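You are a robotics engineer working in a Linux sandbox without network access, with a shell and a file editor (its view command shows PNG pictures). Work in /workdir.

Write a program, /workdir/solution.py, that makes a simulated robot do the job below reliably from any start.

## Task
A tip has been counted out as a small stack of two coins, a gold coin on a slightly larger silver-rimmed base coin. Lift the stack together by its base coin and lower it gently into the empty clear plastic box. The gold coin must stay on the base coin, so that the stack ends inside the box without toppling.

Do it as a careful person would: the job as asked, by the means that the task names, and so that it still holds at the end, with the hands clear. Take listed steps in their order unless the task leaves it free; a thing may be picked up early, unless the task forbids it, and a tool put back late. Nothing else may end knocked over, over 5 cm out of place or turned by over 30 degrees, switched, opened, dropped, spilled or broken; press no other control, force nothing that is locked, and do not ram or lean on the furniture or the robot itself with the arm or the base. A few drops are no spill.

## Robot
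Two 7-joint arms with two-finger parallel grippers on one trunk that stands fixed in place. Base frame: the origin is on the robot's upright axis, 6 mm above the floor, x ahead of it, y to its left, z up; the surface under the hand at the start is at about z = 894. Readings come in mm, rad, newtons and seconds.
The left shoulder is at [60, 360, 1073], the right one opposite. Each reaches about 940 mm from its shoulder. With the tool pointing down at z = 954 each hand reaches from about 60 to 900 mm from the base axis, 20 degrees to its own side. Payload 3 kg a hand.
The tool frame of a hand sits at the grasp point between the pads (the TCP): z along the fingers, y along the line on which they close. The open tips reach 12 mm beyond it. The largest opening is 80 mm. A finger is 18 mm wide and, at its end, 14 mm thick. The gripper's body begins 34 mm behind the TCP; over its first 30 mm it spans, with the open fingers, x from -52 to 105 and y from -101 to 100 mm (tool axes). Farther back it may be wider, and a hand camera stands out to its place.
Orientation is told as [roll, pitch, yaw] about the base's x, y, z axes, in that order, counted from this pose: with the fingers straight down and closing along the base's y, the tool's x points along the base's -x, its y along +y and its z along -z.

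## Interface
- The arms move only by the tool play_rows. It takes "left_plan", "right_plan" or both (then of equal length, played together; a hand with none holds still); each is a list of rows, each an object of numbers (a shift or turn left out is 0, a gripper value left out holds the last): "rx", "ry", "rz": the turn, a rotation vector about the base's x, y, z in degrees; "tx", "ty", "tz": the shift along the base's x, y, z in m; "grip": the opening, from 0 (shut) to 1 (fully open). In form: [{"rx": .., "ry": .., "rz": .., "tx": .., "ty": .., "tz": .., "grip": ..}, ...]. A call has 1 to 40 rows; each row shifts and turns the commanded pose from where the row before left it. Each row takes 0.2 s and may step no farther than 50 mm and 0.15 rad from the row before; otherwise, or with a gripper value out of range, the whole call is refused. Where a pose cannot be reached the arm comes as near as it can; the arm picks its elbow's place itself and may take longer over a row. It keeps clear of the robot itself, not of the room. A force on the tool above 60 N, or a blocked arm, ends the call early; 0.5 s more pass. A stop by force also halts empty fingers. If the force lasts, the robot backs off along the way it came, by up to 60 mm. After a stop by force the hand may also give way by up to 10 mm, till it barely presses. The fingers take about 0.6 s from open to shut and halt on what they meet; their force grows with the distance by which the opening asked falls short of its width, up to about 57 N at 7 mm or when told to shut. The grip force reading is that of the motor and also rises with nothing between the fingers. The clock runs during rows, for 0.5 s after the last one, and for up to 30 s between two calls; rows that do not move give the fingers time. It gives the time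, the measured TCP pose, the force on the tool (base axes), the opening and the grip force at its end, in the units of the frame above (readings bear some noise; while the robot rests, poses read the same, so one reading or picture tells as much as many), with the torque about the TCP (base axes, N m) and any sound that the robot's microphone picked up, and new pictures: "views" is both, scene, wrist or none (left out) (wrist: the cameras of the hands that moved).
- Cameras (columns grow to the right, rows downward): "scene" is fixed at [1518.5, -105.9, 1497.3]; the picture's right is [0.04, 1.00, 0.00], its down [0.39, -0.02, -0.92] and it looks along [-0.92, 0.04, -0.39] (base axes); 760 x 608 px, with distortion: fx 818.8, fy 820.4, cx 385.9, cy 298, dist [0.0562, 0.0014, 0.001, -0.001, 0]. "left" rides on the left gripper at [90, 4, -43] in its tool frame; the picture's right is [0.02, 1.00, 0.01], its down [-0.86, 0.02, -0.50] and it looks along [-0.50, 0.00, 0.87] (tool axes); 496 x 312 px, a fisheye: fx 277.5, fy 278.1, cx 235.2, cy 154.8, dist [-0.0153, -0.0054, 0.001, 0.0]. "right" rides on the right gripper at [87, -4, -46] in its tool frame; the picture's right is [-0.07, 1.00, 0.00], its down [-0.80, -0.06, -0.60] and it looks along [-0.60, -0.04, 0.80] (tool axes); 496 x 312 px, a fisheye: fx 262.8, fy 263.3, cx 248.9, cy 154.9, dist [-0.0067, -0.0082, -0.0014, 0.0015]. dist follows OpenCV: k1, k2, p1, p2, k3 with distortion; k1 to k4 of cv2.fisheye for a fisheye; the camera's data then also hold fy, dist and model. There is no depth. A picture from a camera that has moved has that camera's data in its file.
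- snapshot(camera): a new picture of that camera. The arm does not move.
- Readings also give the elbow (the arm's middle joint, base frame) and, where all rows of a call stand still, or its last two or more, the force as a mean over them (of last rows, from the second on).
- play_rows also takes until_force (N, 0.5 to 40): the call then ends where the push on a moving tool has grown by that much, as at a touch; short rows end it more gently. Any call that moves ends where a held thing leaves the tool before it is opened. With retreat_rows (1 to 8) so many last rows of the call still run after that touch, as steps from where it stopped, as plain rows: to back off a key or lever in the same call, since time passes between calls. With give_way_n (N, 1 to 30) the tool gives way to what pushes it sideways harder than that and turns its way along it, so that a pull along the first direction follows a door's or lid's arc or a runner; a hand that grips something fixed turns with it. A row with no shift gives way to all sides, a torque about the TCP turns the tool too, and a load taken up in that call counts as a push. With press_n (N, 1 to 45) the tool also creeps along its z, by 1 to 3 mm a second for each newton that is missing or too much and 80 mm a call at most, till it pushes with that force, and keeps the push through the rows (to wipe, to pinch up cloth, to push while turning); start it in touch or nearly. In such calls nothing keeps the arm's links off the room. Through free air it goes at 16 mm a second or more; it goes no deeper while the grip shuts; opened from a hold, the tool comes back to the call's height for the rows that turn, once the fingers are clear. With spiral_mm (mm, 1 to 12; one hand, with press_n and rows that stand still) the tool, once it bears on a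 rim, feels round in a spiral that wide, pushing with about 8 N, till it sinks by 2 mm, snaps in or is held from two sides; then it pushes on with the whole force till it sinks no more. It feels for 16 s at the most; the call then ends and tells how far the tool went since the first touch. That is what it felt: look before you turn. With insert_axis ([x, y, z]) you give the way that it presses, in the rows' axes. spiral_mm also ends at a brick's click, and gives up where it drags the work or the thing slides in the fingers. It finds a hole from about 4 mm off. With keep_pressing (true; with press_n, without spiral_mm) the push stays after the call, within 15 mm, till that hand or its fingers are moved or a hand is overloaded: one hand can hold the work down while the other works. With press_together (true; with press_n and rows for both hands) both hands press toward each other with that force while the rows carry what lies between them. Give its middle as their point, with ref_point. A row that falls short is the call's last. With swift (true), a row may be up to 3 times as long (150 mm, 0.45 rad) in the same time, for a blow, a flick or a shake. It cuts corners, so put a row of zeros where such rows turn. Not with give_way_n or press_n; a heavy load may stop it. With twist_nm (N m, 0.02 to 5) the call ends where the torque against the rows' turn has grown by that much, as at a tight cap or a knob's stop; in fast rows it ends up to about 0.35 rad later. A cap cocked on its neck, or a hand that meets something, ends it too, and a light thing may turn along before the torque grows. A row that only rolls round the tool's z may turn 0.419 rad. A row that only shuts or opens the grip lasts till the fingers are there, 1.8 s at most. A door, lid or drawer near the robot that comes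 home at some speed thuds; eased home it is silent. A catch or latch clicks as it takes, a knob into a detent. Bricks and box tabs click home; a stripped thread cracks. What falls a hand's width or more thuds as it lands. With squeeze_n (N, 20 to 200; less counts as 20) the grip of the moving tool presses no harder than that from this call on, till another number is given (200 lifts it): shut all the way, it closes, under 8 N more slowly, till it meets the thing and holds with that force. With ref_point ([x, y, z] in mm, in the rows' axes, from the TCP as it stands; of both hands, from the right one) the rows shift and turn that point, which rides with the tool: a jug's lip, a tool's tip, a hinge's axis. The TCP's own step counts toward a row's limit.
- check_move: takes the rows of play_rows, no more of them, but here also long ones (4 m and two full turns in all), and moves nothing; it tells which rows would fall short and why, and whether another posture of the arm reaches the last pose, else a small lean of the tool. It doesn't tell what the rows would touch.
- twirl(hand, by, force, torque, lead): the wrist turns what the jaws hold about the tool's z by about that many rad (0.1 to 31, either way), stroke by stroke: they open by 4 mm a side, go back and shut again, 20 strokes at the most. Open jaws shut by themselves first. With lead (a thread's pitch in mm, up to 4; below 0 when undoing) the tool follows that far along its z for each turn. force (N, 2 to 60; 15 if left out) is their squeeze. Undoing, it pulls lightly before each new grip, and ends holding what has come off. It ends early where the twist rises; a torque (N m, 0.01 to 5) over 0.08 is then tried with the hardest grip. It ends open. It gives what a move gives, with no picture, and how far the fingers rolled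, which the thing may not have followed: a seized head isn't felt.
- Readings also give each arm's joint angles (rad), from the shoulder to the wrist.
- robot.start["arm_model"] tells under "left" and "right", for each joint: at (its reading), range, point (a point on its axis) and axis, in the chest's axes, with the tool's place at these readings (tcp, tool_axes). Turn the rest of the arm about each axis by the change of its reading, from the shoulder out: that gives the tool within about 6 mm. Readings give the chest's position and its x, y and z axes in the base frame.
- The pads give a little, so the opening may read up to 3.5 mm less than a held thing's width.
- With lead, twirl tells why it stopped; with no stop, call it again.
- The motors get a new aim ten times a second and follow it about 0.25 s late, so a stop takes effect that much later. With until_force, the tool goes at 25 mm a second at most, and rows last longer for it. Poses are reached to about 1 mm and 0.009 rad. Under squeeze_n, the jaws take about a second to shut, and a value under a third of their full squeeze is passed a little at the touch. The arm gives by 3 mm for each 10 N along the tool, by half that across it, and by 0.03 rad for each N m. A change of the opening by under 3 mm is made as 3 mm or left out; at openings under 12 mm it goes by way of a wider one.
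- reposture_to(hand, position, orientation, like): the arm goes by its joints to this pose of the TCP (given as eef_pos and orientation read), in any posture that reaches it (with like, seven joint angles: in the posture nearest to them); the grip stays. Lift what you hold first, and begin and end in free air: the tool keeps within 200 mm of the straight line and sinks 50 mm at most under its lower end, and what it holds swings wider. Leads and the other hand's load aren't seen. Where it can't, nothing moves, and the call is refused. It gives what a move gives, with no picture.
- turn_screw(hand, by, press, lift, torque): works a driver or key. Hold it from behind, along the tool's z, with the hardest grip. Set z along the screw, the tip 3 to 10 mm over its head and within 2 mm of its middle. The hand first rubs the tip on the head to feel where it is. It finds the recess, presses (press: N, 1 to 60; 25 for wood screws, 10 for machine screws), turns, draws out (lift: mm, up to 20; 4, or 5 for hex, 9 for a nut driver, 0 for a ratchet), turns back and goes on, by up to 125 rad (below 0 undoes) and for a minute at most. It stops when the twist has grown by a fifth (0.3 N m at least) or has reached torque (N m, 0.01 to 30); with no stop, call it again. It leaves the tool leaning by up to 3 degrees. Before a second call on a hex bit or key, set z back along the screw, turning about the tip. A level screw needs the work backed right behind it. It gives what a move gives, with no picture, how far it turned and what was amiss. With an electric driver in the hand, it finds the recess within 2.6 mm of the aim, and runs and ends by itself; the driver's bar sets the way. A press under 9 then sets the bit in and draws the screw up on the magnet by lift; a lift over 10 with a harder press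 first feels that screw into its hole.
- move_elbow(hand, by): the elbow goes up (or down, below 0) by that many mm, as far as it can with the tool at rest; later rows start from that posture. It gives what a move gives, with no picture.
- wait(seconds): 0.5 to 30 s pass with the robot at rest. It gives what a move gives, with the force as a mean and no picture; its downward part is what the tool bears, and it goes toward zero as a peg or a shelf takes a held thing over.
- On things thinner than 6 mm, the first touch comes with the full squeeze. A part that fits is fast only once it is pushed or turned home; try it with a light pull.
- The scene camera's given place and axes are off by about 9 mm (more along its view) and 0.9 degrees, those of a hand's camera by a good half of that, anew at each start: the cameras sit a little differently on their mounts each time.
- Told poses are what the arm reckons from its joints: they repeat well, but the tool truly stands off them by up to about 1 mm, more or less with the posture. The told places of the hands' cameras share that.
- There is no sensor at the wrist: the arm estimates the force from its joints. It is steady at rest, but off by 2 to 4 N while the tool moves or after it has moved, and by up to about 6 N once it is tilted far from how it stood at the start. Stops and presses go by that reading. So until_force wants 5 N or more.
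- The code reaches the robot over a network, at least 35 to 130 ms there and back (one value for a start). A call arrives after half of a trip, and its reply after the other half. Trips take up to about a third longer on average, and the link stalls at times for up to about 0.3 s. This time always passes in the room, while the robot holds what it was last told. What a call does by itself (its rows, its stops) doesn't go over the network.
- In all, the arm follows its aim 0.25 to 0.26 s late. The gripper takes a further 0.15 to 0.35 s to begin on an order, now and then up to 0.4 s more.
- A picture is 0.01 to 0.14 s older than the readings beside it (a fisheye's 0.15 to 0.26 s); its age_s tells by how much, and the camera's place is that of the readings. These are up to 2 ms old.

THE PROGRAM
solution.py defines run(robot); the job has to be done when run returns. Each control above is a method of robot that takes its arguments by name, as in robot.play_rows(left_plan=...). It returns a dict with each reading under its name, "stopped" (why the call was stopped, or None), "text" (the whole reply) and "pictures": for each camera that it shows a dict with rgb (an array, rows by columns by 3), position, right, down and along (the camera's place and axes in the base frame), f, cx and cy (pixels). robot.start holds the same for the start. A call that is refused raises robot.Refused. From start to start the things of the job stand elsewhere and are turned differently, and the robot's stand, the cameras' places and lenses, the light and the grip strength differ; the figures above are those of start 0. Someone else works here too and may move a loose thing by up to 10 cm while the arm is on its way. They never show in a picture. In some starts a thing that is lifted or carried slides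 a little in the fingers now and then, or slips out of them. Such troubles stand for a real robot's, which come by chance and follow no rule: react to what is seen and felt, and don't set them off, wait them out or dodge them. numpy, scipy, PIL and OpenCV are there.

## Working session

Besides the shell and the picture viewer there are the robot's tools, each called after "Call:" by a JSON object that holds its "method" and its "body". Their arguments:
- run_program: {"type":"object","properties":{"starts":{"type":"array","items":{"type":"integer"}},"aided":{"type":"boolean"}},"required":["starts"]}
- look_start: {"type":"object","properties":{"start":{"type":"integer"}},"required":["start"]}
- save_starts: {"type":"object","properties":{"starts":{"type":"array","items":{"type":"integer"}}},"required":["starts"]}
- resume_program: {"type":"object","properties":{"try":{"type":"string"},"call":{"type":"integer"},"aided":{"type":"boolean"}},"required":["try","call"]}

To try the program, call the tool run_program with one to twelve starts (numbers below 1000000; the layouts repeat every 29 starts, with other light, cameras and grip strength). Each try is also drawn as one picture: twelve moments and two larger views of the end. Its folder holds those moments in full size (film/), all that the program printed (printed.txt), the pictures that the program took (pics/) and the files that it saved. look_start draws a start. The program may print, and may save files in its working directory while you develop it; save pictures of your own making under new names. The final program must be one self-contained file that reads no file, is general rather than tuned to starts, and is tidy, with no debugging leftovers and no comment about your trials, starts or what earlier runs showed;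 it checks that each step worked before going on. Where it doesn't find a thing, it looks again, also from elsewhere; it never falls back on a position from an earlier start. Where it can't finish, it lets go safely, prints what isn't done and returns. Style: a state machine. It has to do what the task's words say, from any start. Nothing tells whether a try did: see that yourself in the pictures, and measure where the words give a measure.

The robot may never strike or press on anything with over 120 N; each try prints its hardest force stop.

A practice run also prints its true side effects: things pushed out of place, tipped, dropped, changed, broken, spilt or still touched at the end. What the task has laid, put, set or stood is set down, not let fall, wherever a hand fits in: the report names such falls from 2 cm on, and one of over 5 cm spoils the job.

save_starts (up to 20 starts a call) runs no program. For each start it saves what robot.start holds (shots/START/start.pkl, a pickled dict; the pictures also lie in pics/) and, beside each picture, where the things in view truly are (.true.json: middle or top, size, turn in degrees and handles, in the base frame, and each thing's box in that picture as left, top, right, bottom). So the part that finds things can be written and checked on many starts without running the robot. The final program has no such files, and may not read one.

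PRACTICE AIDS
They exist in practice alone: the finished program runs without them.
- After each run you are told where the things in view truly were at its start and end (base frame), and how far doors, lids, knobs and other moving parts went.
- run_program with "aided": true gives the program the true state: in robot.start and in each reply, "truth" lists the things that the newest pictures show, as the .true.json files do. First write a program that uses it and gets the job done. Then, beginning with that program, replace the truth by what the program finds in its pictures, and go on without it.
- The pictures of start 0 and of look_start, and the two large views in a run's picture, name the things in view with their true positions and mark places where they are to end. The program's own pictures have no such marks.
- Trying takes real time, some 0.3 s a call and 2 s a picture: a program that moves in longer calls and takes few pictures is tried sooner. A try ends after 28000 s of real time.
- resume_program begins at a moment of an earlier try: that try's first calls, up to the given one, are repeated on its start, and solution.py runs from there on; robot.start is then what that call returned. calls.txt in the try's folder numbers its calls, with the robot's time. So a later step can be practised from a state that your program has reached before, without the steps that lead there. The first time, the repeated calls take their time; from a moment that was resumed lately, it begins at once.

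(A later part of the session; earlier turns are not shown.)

Call:
{"method": "run_program", "body": {"starts": [146,147,148,149,150,151,152,153,154,155,156,157]}}

```text
start 146: the program ran to its end; ended at 85 s after 33 calls; force stops 0; side effects: none; picture: runs/034_start146/film.png
truly, at the start (base frame, mm): two euro coin middle [650.0, 128.0, 908.0], turned -83.0 degrees; note box middle [645.0, -56.0, 945.0], turned 114.0 degrees; fifty cent coin middle [650.0, 128.0, 910.0], turned -83.0 degrees; receipt pad middle [650.0, 128.0, 904.0], turned -83.0 degrees; plus key middle [798.0, -170.0, 920.0], slid to -0.0 (shut 0.0, open 2.0); equals key middle [798.0, -142.0, 920.0], slid to -0.0 (shut 0.0, open 2.0); comma key middle [798.0, -114.0, 920.0], slid to -0.0 (shut 0.0, open 2.0); zero key middle [799.0, -86.0, 920.0], slid to -0.0 (shut 0.0, open 2.0); minus key middle [824.0, -170.0, 920.0], slid to -0.0 (shut 0.0, open 2.0); player card middle [784.0, 0.0, 949.0], turned -83.0 degrees
truly, at the end (base frame, mm): two euro coin middle [644.0, -57.0, 905.0], turned -105.0 degrees; note box middle [645.0, -57.0, 945.0], turned 114.0 degrees; fifty cent coin middle [644.0, -57.0, 907.0], turned -105.0 degrees; player card middle [784.0, 0.0, 949.0], turned -83.0 degrees; player card middle [820.0, 4.0, 949.0], turned -83.0 degrees; zero key middle [799.0, -86.0, 920.0], slid to -0.0 (shut 0.0, open 2.0); comma key middle [798.0, -114.0, 920.0], slid to -0.0 (shut 0.0, open 2.0); equals key middle [798.0, -142.0, 920.0], slid to -0.0 (shut 0.0, open 2.0); one key middle [825.0, -86.0, 920.0], slid to -0.0 (shut 0.0, open 2.0); two key middle [824.0, -114.0, 920.0], slid to -0.0 (shut 0.0, open 2.0); plus key middle [798.0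, -170.0, 920.0], slid to -0.0 (shut 0.0, open 2.0); player card middle [856.0, 8.0, 949.0], turned -83.0 degrees; three key middle [824.0, -142.0, 920.0], slid to -0.0 (shut 0.0, open 2.0); receipt pad middle [650.0, 131.0, 904.0], turned -84.0 degrees; four key middle [851.0, -86.0, 920.0], slid to -0.0 (shut 0.0, open 2.0); minus key middle [824.0, -170.0, 920.0], slid to -0.0 (shut 0.0, open 2.0)
truly, parts that move: plus key slides from 0 (shut) to 2 (open) mm: -0 at the start, -0 to -0 on the way, -0 at the end; equals key slides from 0 (shut) to 2 (open) mm: -0 at the start, -0 to -0 on the way, -0 at the end; comma key slides from 0 (shut) to 2 (open) mm: -0 at the start, -0 to -0 on the way, -0 at the end; zero key slides from 0 (shut) to 2 (open) mm: -0 at the start, -0 to -0 on the way, -0 at the end; minus key slides from 0 (shut) to 2 (open) mm: -0 at the start, -0 to -0 on the way, -0 at the end; ok key slides from 0 (shut) to 2 (open) mm: -0 at the start, -0 to -0 on the way, -0 at the end; pay out key slides from 0 (shut) to 2 (open) mm: -0 at the start, -0 to -0 on the way, -0 at the end; plus ten key slides from 0 (shut) to 2 (open) mm: -0 at the start, -0 to -0 on the way, -0 at the end
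Done: the coins lie stacked in the box.

start 147: the program ran to its end; ended at 94 s after 41 calls; force stops 0; side effects: none; picture: runs/034_start147/film.png
truly, at the start (base frame, mm): two euro coin middle [678.0, 116.0, 915.0], turned -83.0 degrees; note box middle [589.0, -98.0, 951.0], turned 57.0 degrees; fifty cent coin middle [678.0, 116.0, 917.0], turned -83.0 degrees; receipt pad middle [678.0, 116.0, 910.0], turned -83.0 degrees; pay out key middle [836.0, 162.0, 941.0], slid to -0.0 (shut 0.0, open 2.0); ok key middle [842.0, 110.0, 941.0], slid to -0.0 (shut 0.0, open 2.0); plus key middle [850.0, -197.0, 927.0], slid to -0.0 (shut 0.0, open 2.0); equals key middle [847.0, -169.0, 927.0], slid to -0.0 (shut 0.0, open 2.0); comma key middle [844.0, -141.0, 927.0], slid to -0.0 (shut 0.0, open 2.0); plus five key middle [873.0, 166.0, 941.0], slid to -0.0 (shut 0.0, open 2.0)
truly, at the end (base frame, mm): two euro coin middle [591.0, -98.0, 912.0], turned -72.0 degrees; note box middle [589.0, -98.0, 951.0], turned 57.0 degrees; fifty cent coin middle [591.0, -97.0, 914.0], turned -71.0 degrees; receipt pad middle [678.0, 111.0, 910.0], turned -83.0 degrees; zero key middle [840.0, -114.0, 927.0], slid to -0.0 (shut 0.0, open 2.0); comma key middle [844.0, -141.0, 927.0], slid to -0.0 (shut 0.0, open 2.0); equals key middle [847.0, -169.0, 927.0], slid to -0.0 (shut 0.0, open 2.0); one key middle [866.0, -111.0, 927.0], slid to -0.0 (shut 0.0, open 2.0); plus key middle [850.0, -197.0, 927.0], slid to -0.0 (shut 0.0, open 2.0); two key middle [869.0, -138.0, 927.0], slid to -0.0 (shut 0.0, open 2.0); player card middle [878.0, -8.0, 955.0], turned -84.0 degrees; three key middle [873.0, -166.0, 927.0], slid to -0.0 (shut 0.0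, open 2.0); four key middle [892.0, -107.0, 927.0], slid to -0.0 (shut 0.0, open 2.0); minus key middle [876.0, -194.0, 927.0], slid to -0.0 (shut 0.0, open 2.0); five key middle [895.0, -135.0, 927.0], slid to -0.0 (shut 0.0, open 2.0); six key middle [899.0, -163.0, 927.0], slid to -0.0 (shut 0.0, open 2.0)
truly, parts that move: pay out key slides from 0 (shut) to 2 (open) mm: -0 at the start, -0 to -0 on the way, -0 at the end; ok key slides from 0 (shut) to 2 (open) mm: -0 at the start, -0 to -0 on the way, -0 at the end; plus key slides from 0 (shut) to 2 (open) mm: -0 at the start, -0 to -0 on the way, -0 at the end; equals key slides from 0 (shut) to 2 (open) mm: -0 at the start, -0 to -0 on the way, -0 at the end; comma key slides from 0 (shut) to 2 (open) mm: -0 at the start, -0 to -0 on the way, -0 at the end; plus five key slides from 0 (shut) to 2 (open) mm: -0 at the start, -0 to -0 on the way, -0 at the end; plus ten key slides from 0 (shut) to 2 (open) mm: -0 at the start, -0 to -0 on the way, -0 at the end; zero key slides from 0 (shut) to 2 (open) mm: -0 at the start, -0 to -0 on the way, -0 at the end
Done: the coins lie stacked in the box.

start 148: the program ran to its end; ended at 91 s after 38 calls; force stops 0; side effects: none; picture: runs/034_start148/film.png
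truly, at the start (base frame, mm): two euro coin middle [639.0, 101.0, 901.0], turned -85.0 degrees; note box middle [541.0, -61.0, 938.0], turned 29.0 degrees; fifty cent coin middle [639.0, 101.0, 903.0], turned -85.0 degrees; receipt pad middle [639.0, 101.0, 897.0], turned -85.0 degrees; plus key middle [780.0, -196.0, 913.0], slid to -0.0 (shut 0.0, open 2.0); equals key middle [781.0, -168.0, 913.0], slid to -0.0 (shut 0.0, open 2.0); comma key middle [783.0, -140.0, 913.0], slid to -0.0 (shut 0.0, open 2.0); zero key middle [784.0, -112.0, 913.0], slid to -0.0 (shut 0.0, open 2.0); minus key middle [805.0, -198.0, 913.0], slid to -0.0 (shut 0.0, open 2.0); three key middle [807.0, -170.0, 913.0], slid to -0.0 (shut 0.0, open 2.0); two key middle [809.0, -142.0, 913.0], slid to -0.0 (shut 0.0, open 2.0); one key middle [810.0, -114.0, 913.0], slid to -0.0 (shut 0.0, open 2.0); times key middle [831.0, -199.0, 913.0], slid to -0.0 (shut 0.0, open 2.0); six key middle [833.0, -171.0, 913.0], slid to -0.0 (shut 0.0, open 2.0); five key middle [835.0, -143.0, 913.0], slid to -0.0 (shut 0.0, open 2.0); four key middle [836.0, -115.0, 913.0], slid to -0.0 (shut 0.0, open 2.0)
truly, at the end (base frame, mm): two euro coin middle [540.0, -61.0, 898.0], turned -98.0 degrees; note box middle [541.0, -62.0, 938.0], turned 29.0 degrees; fifty cent coin middle [541.0, -61.0, 900.0], turned -98.0 degrees; receipt pad middle [639.0, 99.0, 897.0], turned -85.0 degrees; zero key middle [784.0, -112.0, 913.0], slid to -0.0 (shut 0.0, open 2.0); comma key middle [783.0, -140.0, 913.0], slid to -0.0 (shut 0.0, open 2.0); equals key middle [781.0, -168.0, 913.0], slid to -0.0 (shut 0.0, open 2.0); player card middle [820.0, -11.0, 941.0], turned -85.0 degrees; plus key middle [780.0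, -196.0, 913.0], slid to -0.0 (shut 0.0, open 2.0); one key middle [810.0, -114.0, 913.0], slid to -0.0 (shut 0.0, open 2.0); two key middle [809.0, -142.0, 913.0], slid to -0.0 (shut 0.0, open 2.0); three key middle [807.0, -170.0, 913.0], slid to -0.0 (shut 0.0, open 2.0); ok key middle [803.0, 90.0, 927.0], slid to -0.0 (shut 0.0, open 2.0); minus key middle [805.0, -198.0, 913.0], slid to -0.0 (shut 0.0, open 2.0); four key middle [836.0, -115.0, 913.0], slid to -0.0 (shut 0.0, open 2.0); player card middle [856.0, -8.0, 941.0], turned -85.0 degrees
truly, parts that move: plus key slides from 0 (shut) to 2 (open) mm: -0 at the start, -0 to -0 on the way, -0 at the end; equals key slides from 0 (shut) to 2 (open) mm: -0 at the start, -0 to -0 on the way, -0 at the end; comma key slides from 0 (shut) to 2 (open) mm: -0 at the start, -0 to -0 on the way, -0 at the end; zero key slides from 0 (shut) to 2 (open) mm: -0 at the start, -0 to -0 on the way, -0 at the end; minus key slides from 0 (shut) to 2 (open) mm: -0 at the start, -0 to -0 on the way, -0 at the end; three key slides from 0 (shut) to 2 (open) mm: -0 at the start, -0 to -0 on the way, -0 at the end; two key slides from 0 (shut) to 2 (open) mm: -0 at the start, -0 to -0 on the way, -0 at the end; one key slides from 0 (shut) to 2 (open) mm: -0 at the start, -0 to -0 on the way, -0 at the end
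Done: the coins lie stacked in the box.

start 149: the program ran to its end; ended at 88 s after 39 calls; force stops 0; side effects: none; picture: runs/034_start149/film.png
truly, at the start (base frame, mm): two euro coin middle [674.0, 13.0, 912.0], turned -95.0 degrees; note box middle [548.0, -162.0, 948.0], turned 179.0 degrees; fifty cent coin middle [674.0, 13.0, 914.0], turned -95.0 degrees
truly, at the end (base frame, mm): two euro coin middle [546.0, -163.0, 909.0], turned -53.0 degrees; note box middle [548.0, -162.0, 948.0], turned 179.0 degrees; fifty cent coin middle [544.0, -165.0, 911.0], turned -54.0 degrees; receipt pad middle [675.0, 6.0, 907.0], turned -94.0 degrees; player card middle [807.0, -141.0, 952.0], turned -95.0 degrees; zero key middle [792.0, -232.0, 924.0], slid to -0.0 (shut 0.0, open 2.0); comma key middle [790.0, -260.0, 924.0], slid to -0.0 (shut 0.0, open 2.0); equals key middle [787.0, -287.0, 924.0], slid to -0.0 (shut 0.0, open 2.0); player card middle [843.0, -144.0, 952.0], turned -95.0 degrees; one key middle [818.0, -234.0, 924.0], slid to -0.0 (shut 0.0, open 2.0); plus key middle [784.0, -315.0, 924.0], slid to -0.0 (shut 0.0, open 2.0); two key middle [816.0, -262.0, 924.0], slid to -0.0 (shut 0.0, open 2.0); three key middle [813.0, -290.0, 924.0], slid to -0.0 (shut 0.0, open 2.0); minus key middle [810.0, -318.0, 924.0], slid to -0.0 (shut 0.0, open 2.0); four key middle [844.0, -237.0, 924.0], slid to -0.0 (shut 0.0, open 2.0); ok key middle [834.0, -26.0, 938.0], slid to -0.0 (shut 0.0, open 2.0)
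truly, parts that move: pay out key slides from 0 (shut) to 2 (open) mm: -0 at the start, -0 to -0 on the way, -0 at the end; ok key slides from 0 (shut) to 2 (open) mm: -0 at the start, -0 to -0 on the way, -0 at the end; plus five key slides from 0 (shut) to 2 (open) mm: -0 at the start, -0 to -0 on the way, -0 at the end; plus ten key slides from 0 (shut) to 2 (open) mm: -0 at the start, -0 to -0 on the way, -0 at the end; zero key slides from 0 (shut) to 2 (open) mm: -0 at the start, -0 to -0 on the way, -0 at the end; one key slides from 0 (shut) to 2 (open) mm: -0 at the start, -0 to -0 on the way, -0 at the end; comma key slides from 0 (shut) to 2 (open) mm: -0 at the start, -0 to -0 on the way, -0 at the end; equals key slides from 0 (shut) to 2 (open) mm: -0 at the start, -0 to -0 on the way, -0 at the end
Done: the coins lie stacked in the box.

start 150: the program ran to its end; ended at 81 s after 31 calls; force stops 0; side effects: none; picture: runs/034_start150/film.png
truly, at the start (base frame, mm): two euro coin middle [669.0, 120.0, 911.0], turned -86.0 degrees; note box middle [662.0, -38.0, 948.0], turned 3.0 degrees; equals key middle [780.0, -155.0, 924.0], slid to -0.0 (shut 0.0, open 2.0); plus key middle [782.0, -183.0, 924.0], slid to -0.0 (shut 0.0, open 2.0); comma key middle [778.0, -127.0, 924.0], slid to -0.0 (shut 0.0, open 2.0); zero key middle [776.0, -99.0, 924.0], slid to -0.0 (shut 0.0, open 2.0); three key middle [806.0, -153.0, 924.0], slid to -0.0 (shut 0.0, open 2.0); minus key middle [808.0, -181.0, 924.0], slid to -0.0 (shut 0.0, open 2.0); two key middle [804.0, -125.0, 924.0], slid to -0.0 (shut 0.0, open 2.0); one key middle [802.0, -97.0, 924.0], slid to -0.0 (shut 0.0, open 2.0); six key middle [832.0, -151.0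, 924.0], slid to -0.0 (shut 0.0, open 2.0); times key middle [834.0, -179.0, 924.0], slid to -0.0 (shut 0.0, open 2.0); five key middle [830.0, -123.0, 924.0], slid to -0.0 (shut 0.0, open 2.0); four key middle [828.0, -95.0, 924.0], slid to -0.0 (shut 0.0, open 2.0); fifty cent coin middle [669.0, 120.0, 914.0], turned -86.0 degrees; player card middle [823.0, -12.0, 952.0], turned -86.0 degrees
truly, at the end (base frame, mm): two euro coin middle [664.0, -38.0, 908.0], turned -82.0 degrees; note box middle [662.0, -38.0, 948.0], turned 3.0 degrees; fifty cent coin middle [666.0, -36.0, 911.0], turned -83.0 degrees; player card middle [823.0, -12.0, 952.0], turned -86.0 degrees; zero key middle [776.0, -99.0, 924.0], slid to -0.0 (shut 0.0, open 2.0); comma key middle [778.0, -127.0, 924.0], slid to -0.0 (shut 0.0, open 2.0); one key middle [802.0, -97.0, 924.0], slid to -0.0 (shut 0.0, open 2.0); equals key middle [780.0, -155.0, 924.0], slid to -0.0 (shut 0.0, open 2.0); two key middle [804.0, -125.0, 924.0], slid to -0.0 (shut 0.0, open 2.0); player card middle [859.0, -10.0, 952.0], turned -86.0 degrees; four key middle [828.0, -95.0, 924.0], slid to -0.0 (shut 0.0, open 2.0); receipt pad middle [670.0, 119.0, 907.0], turned -86.0 degrees; three key middle [806.0, -153.0, 924.0], slid to -0.0 (shut 0.0, open 2.0); plus key middle [782.0, -183.0, 924.0], slid to -0.0 (shut 0.0, open 2.0); five key middle [830.0, -123.0, 924.0], slid to -0.0 (shut 0.0, open 2.0); seven key middle [854.0, -94.0, 924.0], slid to -0.0 (shut 0.0, open 2.0)
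truly, parts that move: equals key slides from 0 (shut) to 2 (open) mm: -0 at the start, -0 to -0 on the way, -0 at the end; plus key slides from 0 (shut) to 2 (open) mm: -0 at the start, -0 to -0 on the way, -0 at the end; comma key slides from 0 (shut) to 2 (open) mm: -0 at the start, -0 to -0 on the way, -0 at the end; zero key slides from 0 (shut) to 2 (open) mm: -0 at the start, -0 to -0 on the way, -0 at the end; three key slides from 0 (shut) to 2 (open) mm: -0 at the start, -0 to -0 on the way, -0 at the end; minus key slides from 0 (shut) to 2 (open) mm: -0 at the start, -0 to -0 on the way, -0 at the end; two key slides from 0 (shut) to 2 (open) mm: -0 at the start, -0 to -0 on the way, -0 at the end; one key slides from 0 (shut) to 2 (open) mm: -0 at the start, -0 to -0 on the way, -0 at the end
Done: the coins lie stacked in the box.

start 151: the program ran to its end; ended at 86 s after 38 calls; force stops 0; side effects: none; picture: runs/034_start151/film.png
truly, at the start (base frame, mm): two euro coin middle [640.0, 45.0, 912.0], turned -92.0 degrees; note box middle [585.0, -131.0, 949.0], turned -160.0 degrees; fifty cent coin middle [640.0, 45.0, 915.0], turned -92.0 degrees; receipt pad middle [640.0, 45.0, 908.0], turned -92.0 degrees; pay out key middle [802.0, 66.0, 939.0], slid to -0.0 (shut 0.0, open 2.0); plus five key middle [840.0, 65.0, 939.0], slid to -0.0 (shut 0.0, open 2.0); ok key middle [801.0, 14.0, 939.0], slid to -0.0 (shut 0.0, open 2.0); plus ten key middle [839.0, 13.0, 939.0], slid to -0.0 (shut 0.0, open 2.0); desk pad middle [723.0, 478.0, 907.0], turned -92.0 degrees; card terminal middle [870.0, 38.0, 933.0], turned -92.0 degrees; mug middle [582.0, 571.0, 950.0], turned 127.0 degrees; player card middle [788.0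, -107.0, 953.0], turned -94.0 degrees
truly, at the end (base frame, mm): two euro coin middle [585.0, -132.0, 909.0], turned -125.0 degrees; note box middle [585.0, -131.0, 949.0], turned -160.0 degrees; fifty cent coin middle [595.0, -132.0, 912.0], turned -127.0 degrees; player card middle [788.0, -107.0, 953.0], turned -94.0 degrees; zero key middle [780.0, -190.0, 925.0], slid to -0.0 (shut 0.0, open 2.0); receipt pad middle [640.0, 47.0, 908.0], turned -91.0 degrees; comma key middle [777.0, -218.0, 925.0], slid to -0.0 (shut 0.0, open 2.0); player card middle [824.0, -109.0, 953.0], turned -94.0 degrees; equals key middle [774.0, -245.0, 925.0], slid to -0.0 (shut 0.0, open 2.0); one key middle [805.0, -192.0, 925.0], slid to -0.0 (shut 0.0, open 2.0); plus key middle [771.0, -273.0, 925.0], slid to -0.0 (shut 0.0, open 2.0); two key middle [803.0, -220.0, 925.0], slid to -0.0 (shut 0.0, open 2.0); three key middle [800.0, -248.0, 925.0], slid to -0.0 (shut 0.0, open 2.0); ok key middle [801.0, 14.0, 939.0], slid to -0.0 (shut 0.0, open 2.0); four key middle [831.0, -195.0, 925.0], slid to -0.0 (shut 0.0, open 2.0); player card middle [860.0, -112.0, 953.0], turned -94.0 degrees
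truly, parts that move: pay out key slides from 0 (shut) to 2 (open) mm: -0 at the start, -0 to -0 on the way, -0 at the end; plus five key slides from 0 (shut) to 2 (open) mm: -0 at the start, -0 to -0 on the way, -0 at the end; ok key slides from 0 (shut) to 2 (open) mm: -0 at the start, -0 to -0 on the way, -0 at the end; plus ten key slides from 0 (shut) to 2 (open) mm: -0 at the start, -0 to -0 on the way, -0 at the end; zero key slides from 0 (shut) to 2 (open) mm: -0 at the start, -0 to -0 on the way, -0 at the end; one key slides from 0 (shut) to 2 (open) mm: -0 at the start, -0 to -0 on the way, -0 at the end; comma key slides from 0 (shut) to 2 (open) mm: -0 at the start, -0 to -0 on the way, -0 at the end; equals key slides from 0 (shut) to 2 (open) mm: -0 at the start, -0 to -0 on the way, -0 at the end
Done: the coins lie stacked in the box.

start 152: the program ran to its end; ended at 94 s after 38 calls; force stops 0; side effects: none; picture: runs/034_start152/film.png
truly, at the start (base frame, mm): two euro coin middle [628.0, 136.0, 910.0], turned -87.0 degrees; note box middle [675.0, 9.0, 947.0], turned 101.0 degrees; plus key middle [780.0, -188.0, 922.0], slid to -0.0 (shut 0.0, open 2.0); equals key middle [778.0, -160.0, 922.0], slid to -0.0 (shut 0.0, open 2.0); minus key middle [806.0, -186.0, 922.0], slid to -0.0 (shut 0.0, open 2.0); comma key middle [777.0, -132.0, 922.0], slid to -0.0 (shut 0.0, open 2.0); three key middle [804.0, -158.0, 922.0], slid to -0.0 (shut 0.0, open 2.0); ten euro banknote middle [816.0, -253.0, 907.0], its own corners [[756.0, -292.0, 907.0], [882.0, -281.0, 907.0], [876.0, -214.0, 907.0], [750.0, -225.0, 907.0]], 100% lying open; zero key middle [775.0, -104.0, 922.0], slid to -0.0 (shut 0.0, open 2.0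); two key middle [803.0, -131.0, 922.0], slid to -0.0 (shut 0.0, open 2.0); times key middle [832.0, -185.0, 922.0], slid to -0.0 (shut 0.0, open 2.0); six key middle [830.0, -157.0, 922.0], slid to -0.0 (shut 0.0, open 2.0); one key middle [801.0, -103.0, 922.0], slid to -0.0 (shut 0.0, open 2.0); five key middle [829.0, -129.0, 922.0], slid to -0.0 (shut 0.0, open 2.0); clear key middle [858.0, -183.0, 922.0], slid to -0.0 (shut 0.0, open 2.0); nine key middle [856.0, -155.0, 922.0], slid to -0.0 (shut 0.0, open 2.0)
truly, at the end (base frame, mm): two euro coin middle [613.0, -4.0, 907.0], turned -65.0 degrees; note box middle [613.0, -5.0, 947.0], turned 101.0 degrees; fifty cent coin middle [613.0, -3.0, 909.0], turned -64.0 degrees; player card middle [781.0, 2.0, 951.0], turned -87.0 degrees; receipt pad middle [630.0, 137.0, 906.0], turned -87.0 degrees; player card middle [817.0, 5.0, 951.0], turned -87.0 degrees; zero key middle [775.0, -104.0, 922.0], slid to -0.0 (shut 0.0, open 2.0); ok key middle [791.0, 119.0, 936.0], slid to -0.0 (shut 0.0, open 2.0); comma key middle [777.0, -132.0, 922.0], slid to -0.0 (shut 0.0, open 2.0); one key middle [801.0, -103.0, 922.0], slid to -0.0 (shut 0.0, open 2.0); player card middle [853.0, 7.0, 951.0], turned -87.0 degrees; equals key middle [778.0, -160.0, 922.0], slid to -0.0 (shut 0.0, open 2.0); two key middle [803.0, -131.0, 922.0], slid to -0.0 (shut 0.0, open 2.0); four key middle [827.0, -101.0, 922.0], slid to -0.0 (shut 0.0, open 2.0); pay out key middle [788.0, 171.0, 936.0], slid to -0.0 (shut 0.0, open 2.0); plus ten key middle [829.0, 121.0, 936.0], slid to -0.0 (shut 0.0, open 2.0)
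truly, parts that move: plus key slides from 0 (shut) to 2 (open) mm: -0 at the start, -0 to -0 on the way, -0 at the end; equals key slides from 0 (shut) to 2 (open) mm: -0 at the start, -0 to -0 on the way, -0 at the end; minus key slides from 0 (shut) to 2 (open) mm: -0 at the start, -0 to -0 on the way, -0 at the end; comma key slides from 0 (shut) to 2 (open) mm: -0 at the start, -0 to -0 on the way, -0 at the end; three key slides from 0 (shut) to 2 (open) mm: -0 at the start, -0 to -0 on the way, -0 at the end; zero key slides from 0 (shut) to 2 (open) mm: -0 at the start, -0 to -0 on the way, -0 at the end; two key slides from 0 (shut) to 2 (open) mm: -0 at the start, -0 to -0 on the way, -0 at the end; times key slides from 0 (shut) to 2 (open) mm: -0 at the start, -0 to -0 on the way, -0 at the end
Done: the coins lie stacked in the box.

start 153: the program ran to its end; ended at 90 s after 39 calls; force stops 0; side effects: none; picture: runs/034_start153/film.png
truly, at the start (base frame, mm): two euro coin middle [649.0, -11.0, 910.0], turned -96.0 degrees; note box middle [548.0, -184.0, 947.0], turned 99.0 degrees; fifty cent coin middle [649.0, -11.0, 912.0], turned -96.0 degrees; receipt pad middle [649.0, -11.0, 906.0], turned -96.0 degrees; pay out key middle [813.0, -2.0, 936.0], slid to -0.0 (shut 0.0, open 2.0); ok key middle [808.0, -54.0, 936.0], slid to -0.0 (shut 0.0, open 2.0); player card middle [746.0, -179.0, 950.0], turned -93.0 degrees; plus five key middle [851.0, -6.0, 936.0], slid to -0.0 (shut 0.0, open 2.0); plus ten key middle [845.0, -57.0, 936.0], slid to -0.0 (shut 0.0, open 2.0); player card middle [782.0, -181.0, 950.0], turned -93.0 degrees; plus key middle [748.0, -355.0, 922.0], slid to -0.0 (shut 0.0, open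 2.0); equals key middle [751.0, -327.0, 922.0], slid to -0.0 (shut 0.0, open 2.0); comma key middle [753.0, -299.0, 922.0], slid to -0.0 (shut 0.0, open 2.0)
truly, at the end (base frame, mm): two euro coin middle [550.0, -183.0, 907.0], turned -131.0 degrees; note box middle [549.0, -184.0, 947.0], turned 99.0 degrees; fifty cent coin middle [550.0, -183.0, 909.0], turned -131.0 degrees; player card middle [746.0, -179.0, 950.0], turned -93.0 degrees; player card middle [782.0, -181.0, 950.0], turned -93.0 degrees; receipt pad middle [649.0, -15.0, 906.0], turned -96.0 degrees; zero key middle [756.0, -271.0, 922.0], slid to -0.0 (shut 0.0, open 2.0); comma key middle [753.0, -299.0, 922.0], slid to -0.0 (shut 0.0, open 2.0); player card middle [818.0, -183.0, 950.0], turned -93.0 degrees; equals key middle [751.0, -327.0, 922.0], slid to -0.0 (shut 0.0, open 2.0); one key middle [782.0, -274.0, 922.0], slid to -0.0 (shut 0.0, open 2.0); two key middle [779.0, -302.0, 922.0], slid to -0.0 (shut 0.0, open 2.0); plus key middle [748.0, -355.0, 922.0], slid to -0.0 (shut 0.0, open 2.0); three key middle [777.0, -330.0, 922.0], slid to -0.0 (shut 0.0, open 2.0); card rack middle [816.0, -183.0, 916.0], turned -93.0 degrees; four key middle [808.0, -277.0, 922.0], slid to -0.0 (shut 0.0, open 2.0)
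truly, parts that move: pay out key slides from 0 (shut) to 2 (open) mm: -0 at the start, -0 to -0 on the way, -0 at the end; ok key slides from 0 (shut) to 2 (open) mm: -0 at the start, -0 to -0 on the way, -0 at the end; plus five key slides from 0 (shut) to 2 (open) mm: -0 at the start, -0 to -0 on the way, -0 at the end; plus ten key slides from 0 (shut) to 2 (open) mm: -0 at the start, -0 to -0 on the way, -0 at the end; plus key slides from 0 (shut) to 2 (open) mm: -0 at the start, -0 to -0 on the way, -0 at the end; equals key slides from 0 (shut) to 2 (open) mm: -0 at the start, -0 to -0 on the way, -0 at the end; comma key slides from 0 (shut) to 2 (open) mm: -0 at the start, -0 to -0 on the way, -0 at the end; zero key slides from 0 (shut) to 2 (open) mm: -0 at the start, -0 to -0 on the way, -0 at the end
Done: the coins lie stacked in the box.

start 154: the program ran to its end; ended at 90 s after 36 calls; force stops 0; side effects: none; picture: runs/034_start154/film.png
truly, at the start (base frame, mm): two euro coin middle [672.0, 174.0, 914.0], turned -85.0 degrees; note box middle [672.0, 11.0, 951.0], turned -69.0 degrees; fifty cent coin middle [672.0, 174.0, 916.0], turned -85.0 degrees; receipt pad middle [672.0, 174.0, 910.0], turned -85.0 degrees; mug middle [551.0, 690.0, 952.0], turned 134.0 degrees; pay out key middle [831.0, 215.0, 941.0], slid to -0.0 (shut 0.0, open 2.0); desk pad middle [702.0, 614.0, 909.0], turned -85.0 degrees
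truly, at the end (base frame, mm): two euro coin middle [673.0, 10.0, 911.0], turned -78.0 degrees; note box middle [672.0, 11.0, 951.0], turned -69.0 degrees; fifty cent coin middle [672.0, 13.0, 913.0], turned -83.0 degrees; player card middle [841.0, 61.0, 955.0], turned -83.0 degrees; zero key middle [827.0, -61.0, 926.0], slid to -0.0 (shut 0.0, open 2.0); player card middle [876.0, 66.0, 955.0], turned -83.0 degrees; receipt pad middle [672.0, 174.0, 910.0], turned -85.0 degrees; comma key middle [830.0, -89.0, 926.0], slid to -0.0 (shut 0.0, open 2.0); one key middle [853.0, -58.0, 926.0], slid to -0.0 (shut 0.0, open 2.0); equals key middle [832.0, -116.0, 927.0], slid to -0.0 (shut 0.0, open 2.0); two key middle [856.0, -86.0, 927.0], slid to -0.0 (shut 0.0, open 2.0); ok key middle [836.0, 163.0, 941.0], slid to -0.0 (shut 0.0, open 2.0); four key middle [879.0, -56.0, 927.0], slid to -0.0 (shut 0.0, open 2.0); three key middle [858.0, -114.0, 927.0], slid to -0.0 (shut 0.0, open 2.0); player card middle [912.0, 70.0, 955.0], turned -83.0 degrees; plus key middle [835.0, -144.0, 926.0], slid to -0.0 (shut 0.0, open 2.0)
truly, parts that move: pay out key slides from 0 (shut) to 2 (open) mm: -0 at the start, -0 to -0 on the way, -0 at the end; ok key slides from 0 (shut) to 2 (open) mm: -0 at the start, -0 to -0 on the way, -0 at the end; plus five key slides from 0 (shut) to 2 (open) mm: -0 at the start, -0 to -0 on the way, -0 at the end; plus ten key slides from 0 (shut) to 2 (open) mm: -0 at the start, -0 to -0 on the way, -0 at the end; zero key slides from 0 (shut) to 2 (open) mm: -0 at the start, -0 to -0 on the way, -0 at the end; one key slides from 0 (shut) to 2 (open) mm: -0 at the start, -0 to -0 on the way, -0 at the end; comma key slides from 0 (shut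) to 2 (open) mm: -0 at the start, -0 to -0 on the way, -0 at the end; equals key slides from 0 (shut) to 2 (open) mm: -0 at the start, -0 to -0 on the way, -0 at the end
Done: the coins lie stacked in the box.

start 155: the program ran to its end; ended at 109 s after 49 calls; force stops 0; side effects: none; picture: runs/034_start155/film.png
truly, at the start (base frame, mm): two euro coin middle [651.0, 82.0, 903.0], turned -94.0 degrees; note box middle [526.0, -155.0, 940.0], turned -58.0 degrees; fifty cent coin middle [651.0, 82.0, 905.0], turned -94.0 degrees; receipt pad middle [651.0, 82.0, 899.0], turned -94.0 degrees; pay out key middle [814.0, 96.0, 929.0], slid to -0.0 (shut 0.0, open 2.0); ok key middle [811.0, 44.0, 929.0], slid to -0.0 (shut 0.0, open 2.0); player card middle [768.0, -70.0, 943.0], turned -95.0 degrees; plus five key middle [852.0, 93.0, 929.0], slid to -0.0 (shut 0.0, open 2.0)
truly, at the end (base frame, mm): two euro coin middle [530.0, -153.0, 900.0], turned -106.0 degrees; note box middle [526.0, -154.0, 940.0], turned -58.0 degrees; fifty cent coin middle [531.0, -153.0, 902.0], turned -106.0 degrees; zero key middle [757.0, -165.0, 915.0], slid to -0.0 (shut 0.0, open 2.0); comma key middle [755.0, -193.0, 915.0], slid to -0.0 (shut 0.0, open 2.0); player card middle [768.0, -70.0, 943.0], turned -95.0 degrees; equals key middle [754.0, -221.0, 915.0], slid to -0.0 (shut 0.0, open 2.0); plus key middle [753.0, -249.0, 915.0], slid to -0.0 (shut 0.0, open 2.0); one key middle [782.0, -166.0, 915.0], slid to -0.0 (shut 0.0, open 2.0); two key middle [781.0, -194.0, 915.0], slid to -0.0 (shut 0.0, open 2.0); three key middle [780.0, -222.0, 915.0], slid to -0.0 (shut 0.0, open 2.0); minus key middle [779.0, -250.0, 915.0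], slid to -0.0 (shut 0.0, open 2.0); player card middle [804.0, -73.0, 943.0], turned -95.0 degrees; receipt pad middle [651.0, 79.0, 899.0], turned -94.0 degrees; four key middle [808.0, -167.0, 915.0], slid to -0.0 (shut 0.0, open 2.0); five key middle [807.0, -195.0, 915.0], slid to -0.0 (shut 0.0, open 2.0)
truly, parts that move: pay out key slides from 0 (shut) to 2 (open) mm: -0 at the start, -0 to -0 on the way, -0 at the end; ok key slides from 0 (shut) to 2 (open) mm: -0 at the start, -0 to -0 on the way, -0 at the end; plus five key slides from 0 (shut) to 2 (open) mm: -0 at the start, -0 to -0 on the way, -0 at the end; plus ten key slides from 0 (shut) to 2 (open) mm: -0 at the start, -0 to -0 on the way, -0 at the end; zero key slides from 0 (shut) to 2 (open) mm: -0 at the start, -0 to -0 on the way, -0 at the end; one key slides from 0 (shut) to 2 (open) mm: -0 at the start, -0 to -0 on the way, -0 at the end; comma key slides from 0 (shut) to 2 (open) mm: -0 at the start, -0 to -0 on the way, -0 at the end; equals key slides from 0 (shut) to 2 (open) mm: -0 at the start, -0 to -0 on the way, -0 at the end
Done: the coins lie stacked in the box.

start 156: the program ran to its end; ended at 102 s after 45 calls; force stops 0; side effects: none; picture: runs/034_start156/film.png
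truly, at the start (base frame, mm): two euro coin middle [636.0, 23.0, 906.0], turned -94.0 degrees; note box middle [516.0, -180.0, 943.0], turned -95.0 degrees; fifty cent coin middle [636.0, 23.0, 908.0], turned -94.0 degrees; receipt pad middle [636.0, 23.0, 902.0], turned -94.0 degrees
truly, at the end (base frame, mm): two euro coin middle [567.0, -152.0, 903.0], turned -56.0 degrees; note box middle [567.0, -153.0, 943.0], turned -96.0 degrees; fifty cent coin middle [566.0, -151.0, 905.0], turned -56.0 degrees; player card middle [755.0, -107.0, 946.0], turned -99.0 degrees; zero key middle [753.0, -219.0, 918.0], slid to -0.0 (shut 0.0, open 2.0); player card middle [790.0, -113.0, 946.0], turned -99.0 degrees; receipt pad middle [636.0, 25.0, 902.0], turned -94.0 degrees; comma key middle [753.0, -247.0, 918.0], slid to -0.0 (shut 0.0, open 2.0); equals key middle [752.0, -275.0, 918.0], slid to -0.0 (shut 0.0, open 2.0); one key middle [779.0, -219.0, 918.0], slid to -0.0 (shut 0.0, open 2.0); two key middle [779.0, -247.0, 918.0], slid to -0.0 (shut 0.0, open 2.0); plus key middle [752.0, -303.0, 918.0], slid to -0.0 (shut 0.0, open 2.0); player card middle [826.0, -118.0, 946.0], turned -99.0 degrees; three key middle [778.0, -275.0, 918.0], slid to -0.0 (shut 0.0, open 2.0); four key middle [805.0, -220.0, 918.0], slid to -0.0 (shut 0.0, open 2.0); five key middle [805.0, -248.0, 918.0], slid to -0.0 (shut 0.0, open 2.0)
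truly, parts that move: ok key slides from 0 (shut) to 2 (open) mm: -0 at the start, -0 to -0 on the way, -0 at the end; pay out key slides from 0 (shut) to 2 (open) mm: -0 at the start, -0 to -0 on the way, -0 at the end; plus ten key slides from 0 (shut) to 2 (open) mm: -0 at the start, -0 to -0 on the way, -0 at the end; plus five key slides from 0 (shut) to 2 (open) mm: -0 at the start, -0 to -0 on the way, -0 at the end; zero key slides from 0 (shut) to 2 (open) mm: -0 at the start, -0 to -0 on the way, -0 at the end; one key slides from 0 (shut) to 2 (open) mm: -0 at the start, -0 to -0 on the way, -0 at the end; comma key slides from 0 (shut) to 2 (open) mm: -0 at the start, -0 to -0 on the way, -0 at the end; equals key slides from 0 (shut) to 2 (open) mm: -0 at the start, -0 to -0 on the way, -0 at the end
Done: the coins lie stacked in the box.

start 157: the program ran to its end; ended at 89 s after 36 calls; force stops 0; side effects: none; picture: runs/034_start157/film.png
truly, at the start (base frame, mm): two euro coin middle [665.0, -17.0, 914.0], turned -96.0 degrees; note box middle [571.0, -257.0, 951.0], turned -4.0 degrees; fifty cent coin middle [665.0, -17.0, 916.0], turned -96.0 degrees; plus key middle [761.0, -361.0, 926.0], slid to -0.0 (shut 0.0, open 2.0); receipt pad middle [665.0, -17.0, 910.0], turned -96.0 degrees; equals key middle [764.0, -334.0, 926.0], slid to -0.0 (shut 0.0, open 2.0); comma key middle [767.0, -306.0, 926.0], slid to -0.0 (shut 0.0, open 2.0); minus key middle [787.0, -364.0, 926.0], slid to -0.0 (shut 0.0, open 2.0); three key middle [790.0, -336.0, 926.0], slid to -0.0 (shut 0.0, open 2.0); zero key middle [770.0, -278.0, 926.0], slid to -0.0 (shut 0.0, open 2.0); two key middle [793.0, -309.0, 926.0], slid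 to -0.0 (shut 0.0, open 2.0); ten euro banknote middle [786.0, -431.0, 911.0], its own corners [[720.0, -460.0, 911.0], [847.0, -470.0, 911.0], [852.0, -403.0, 911.0], [726.0, -393.0, 911.0]], 100% lying open; times key middle [813.0, -367.0, 926.0], slid to -0.0 (shut 0.0, open 2.0)
truly, at the end (base frame, mm): two euro coin middle [572.0, -257.0, 911.0], turned -57.0 degrees; note box middle [570.0, -257.0, 951.0], turned -4.0 degrees; fifty cent coin middle [572.0, -257.0, 913.0], turned -57.0 degrees; zero key middle [770.0, -278.0, 926.0], slid to -0.0 (shut 0.0, open 2.0); comma key middle [767.0, -306.0, 926.0], slid to -0.0 (shut 0.0, open 2.0); equals key middle [764.0, -334.0, 926.0], slid to -0.0 (shut 0.0, open 2.0); player card middle [794.0, -174.0, 954.0], turned -96.0 degrees; plus key middle [761.0, -361.0, 926.0], slid to -0.0 (shut 0.0, open 2.0); one key middle [796.0, -281.0, 926.0], slid to -0.0 (shut 0.0, open 2.0); two key middle [793.0, -309.0, 926.0], slid to -0.0 (shut 0.0, open 2.0); three key middle [790.0, -336.0, 926.0], slid to -0.0 (shut 0.0, open 2.0); minus key middle [787.0, -364.0, 926.0], slid to -0.0 (shut 0.0, open 2.0); player card middle [830.0, -178.0, 954.0], turned -96.0 degrees; four key middle [822.0, -283.0, 926.0], slid to -0.0 (shut 0.0, open 2.0); five key middle [819.0, -311.0, 926.0], slid to -0.0 (shut 0.0, open 2.0); six key middle [816.0, -339.0, 926.0], slid to -0.0 (shut 0.0, open 2.0)
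truly, parts that move: plus key slides from 0 (shut) to 2 (open) mm: -0 at the start, -0 to -0 on the way, -0 at the end; equals key slides from 0 (shut) to 2 (open) mm: -0 at the start, -0 to -0 on the way, -0 at the end; comma key slides from 0 (shut) to 2 (open) mm: -0 at the start, -0 to -0 on the way, -0 at the end; minus key slides from 0 (shut) to 2 (open) mm: -0 at the start, -0 to -0 on the way, -0 at the end; three key slides from 0 (shut) to 2 (open) mm: -0 at the start, -0 to -0 on the way, -0 at the end; zero key slides from 0 (shut) to 2 (open) mm: -0 at the start, -0 to -0 on the way, -0 at the end; two key slides from 0 (shut) to 2 (open) mm: -0 at the start, -0 to -0 on the way, -0 at the end; times key slides from 0 (shut) to 2 (open) mm: -0 at the start, -0 to -0 on the way, -0 at the end
Done: the coins lie stacked in the box.
```

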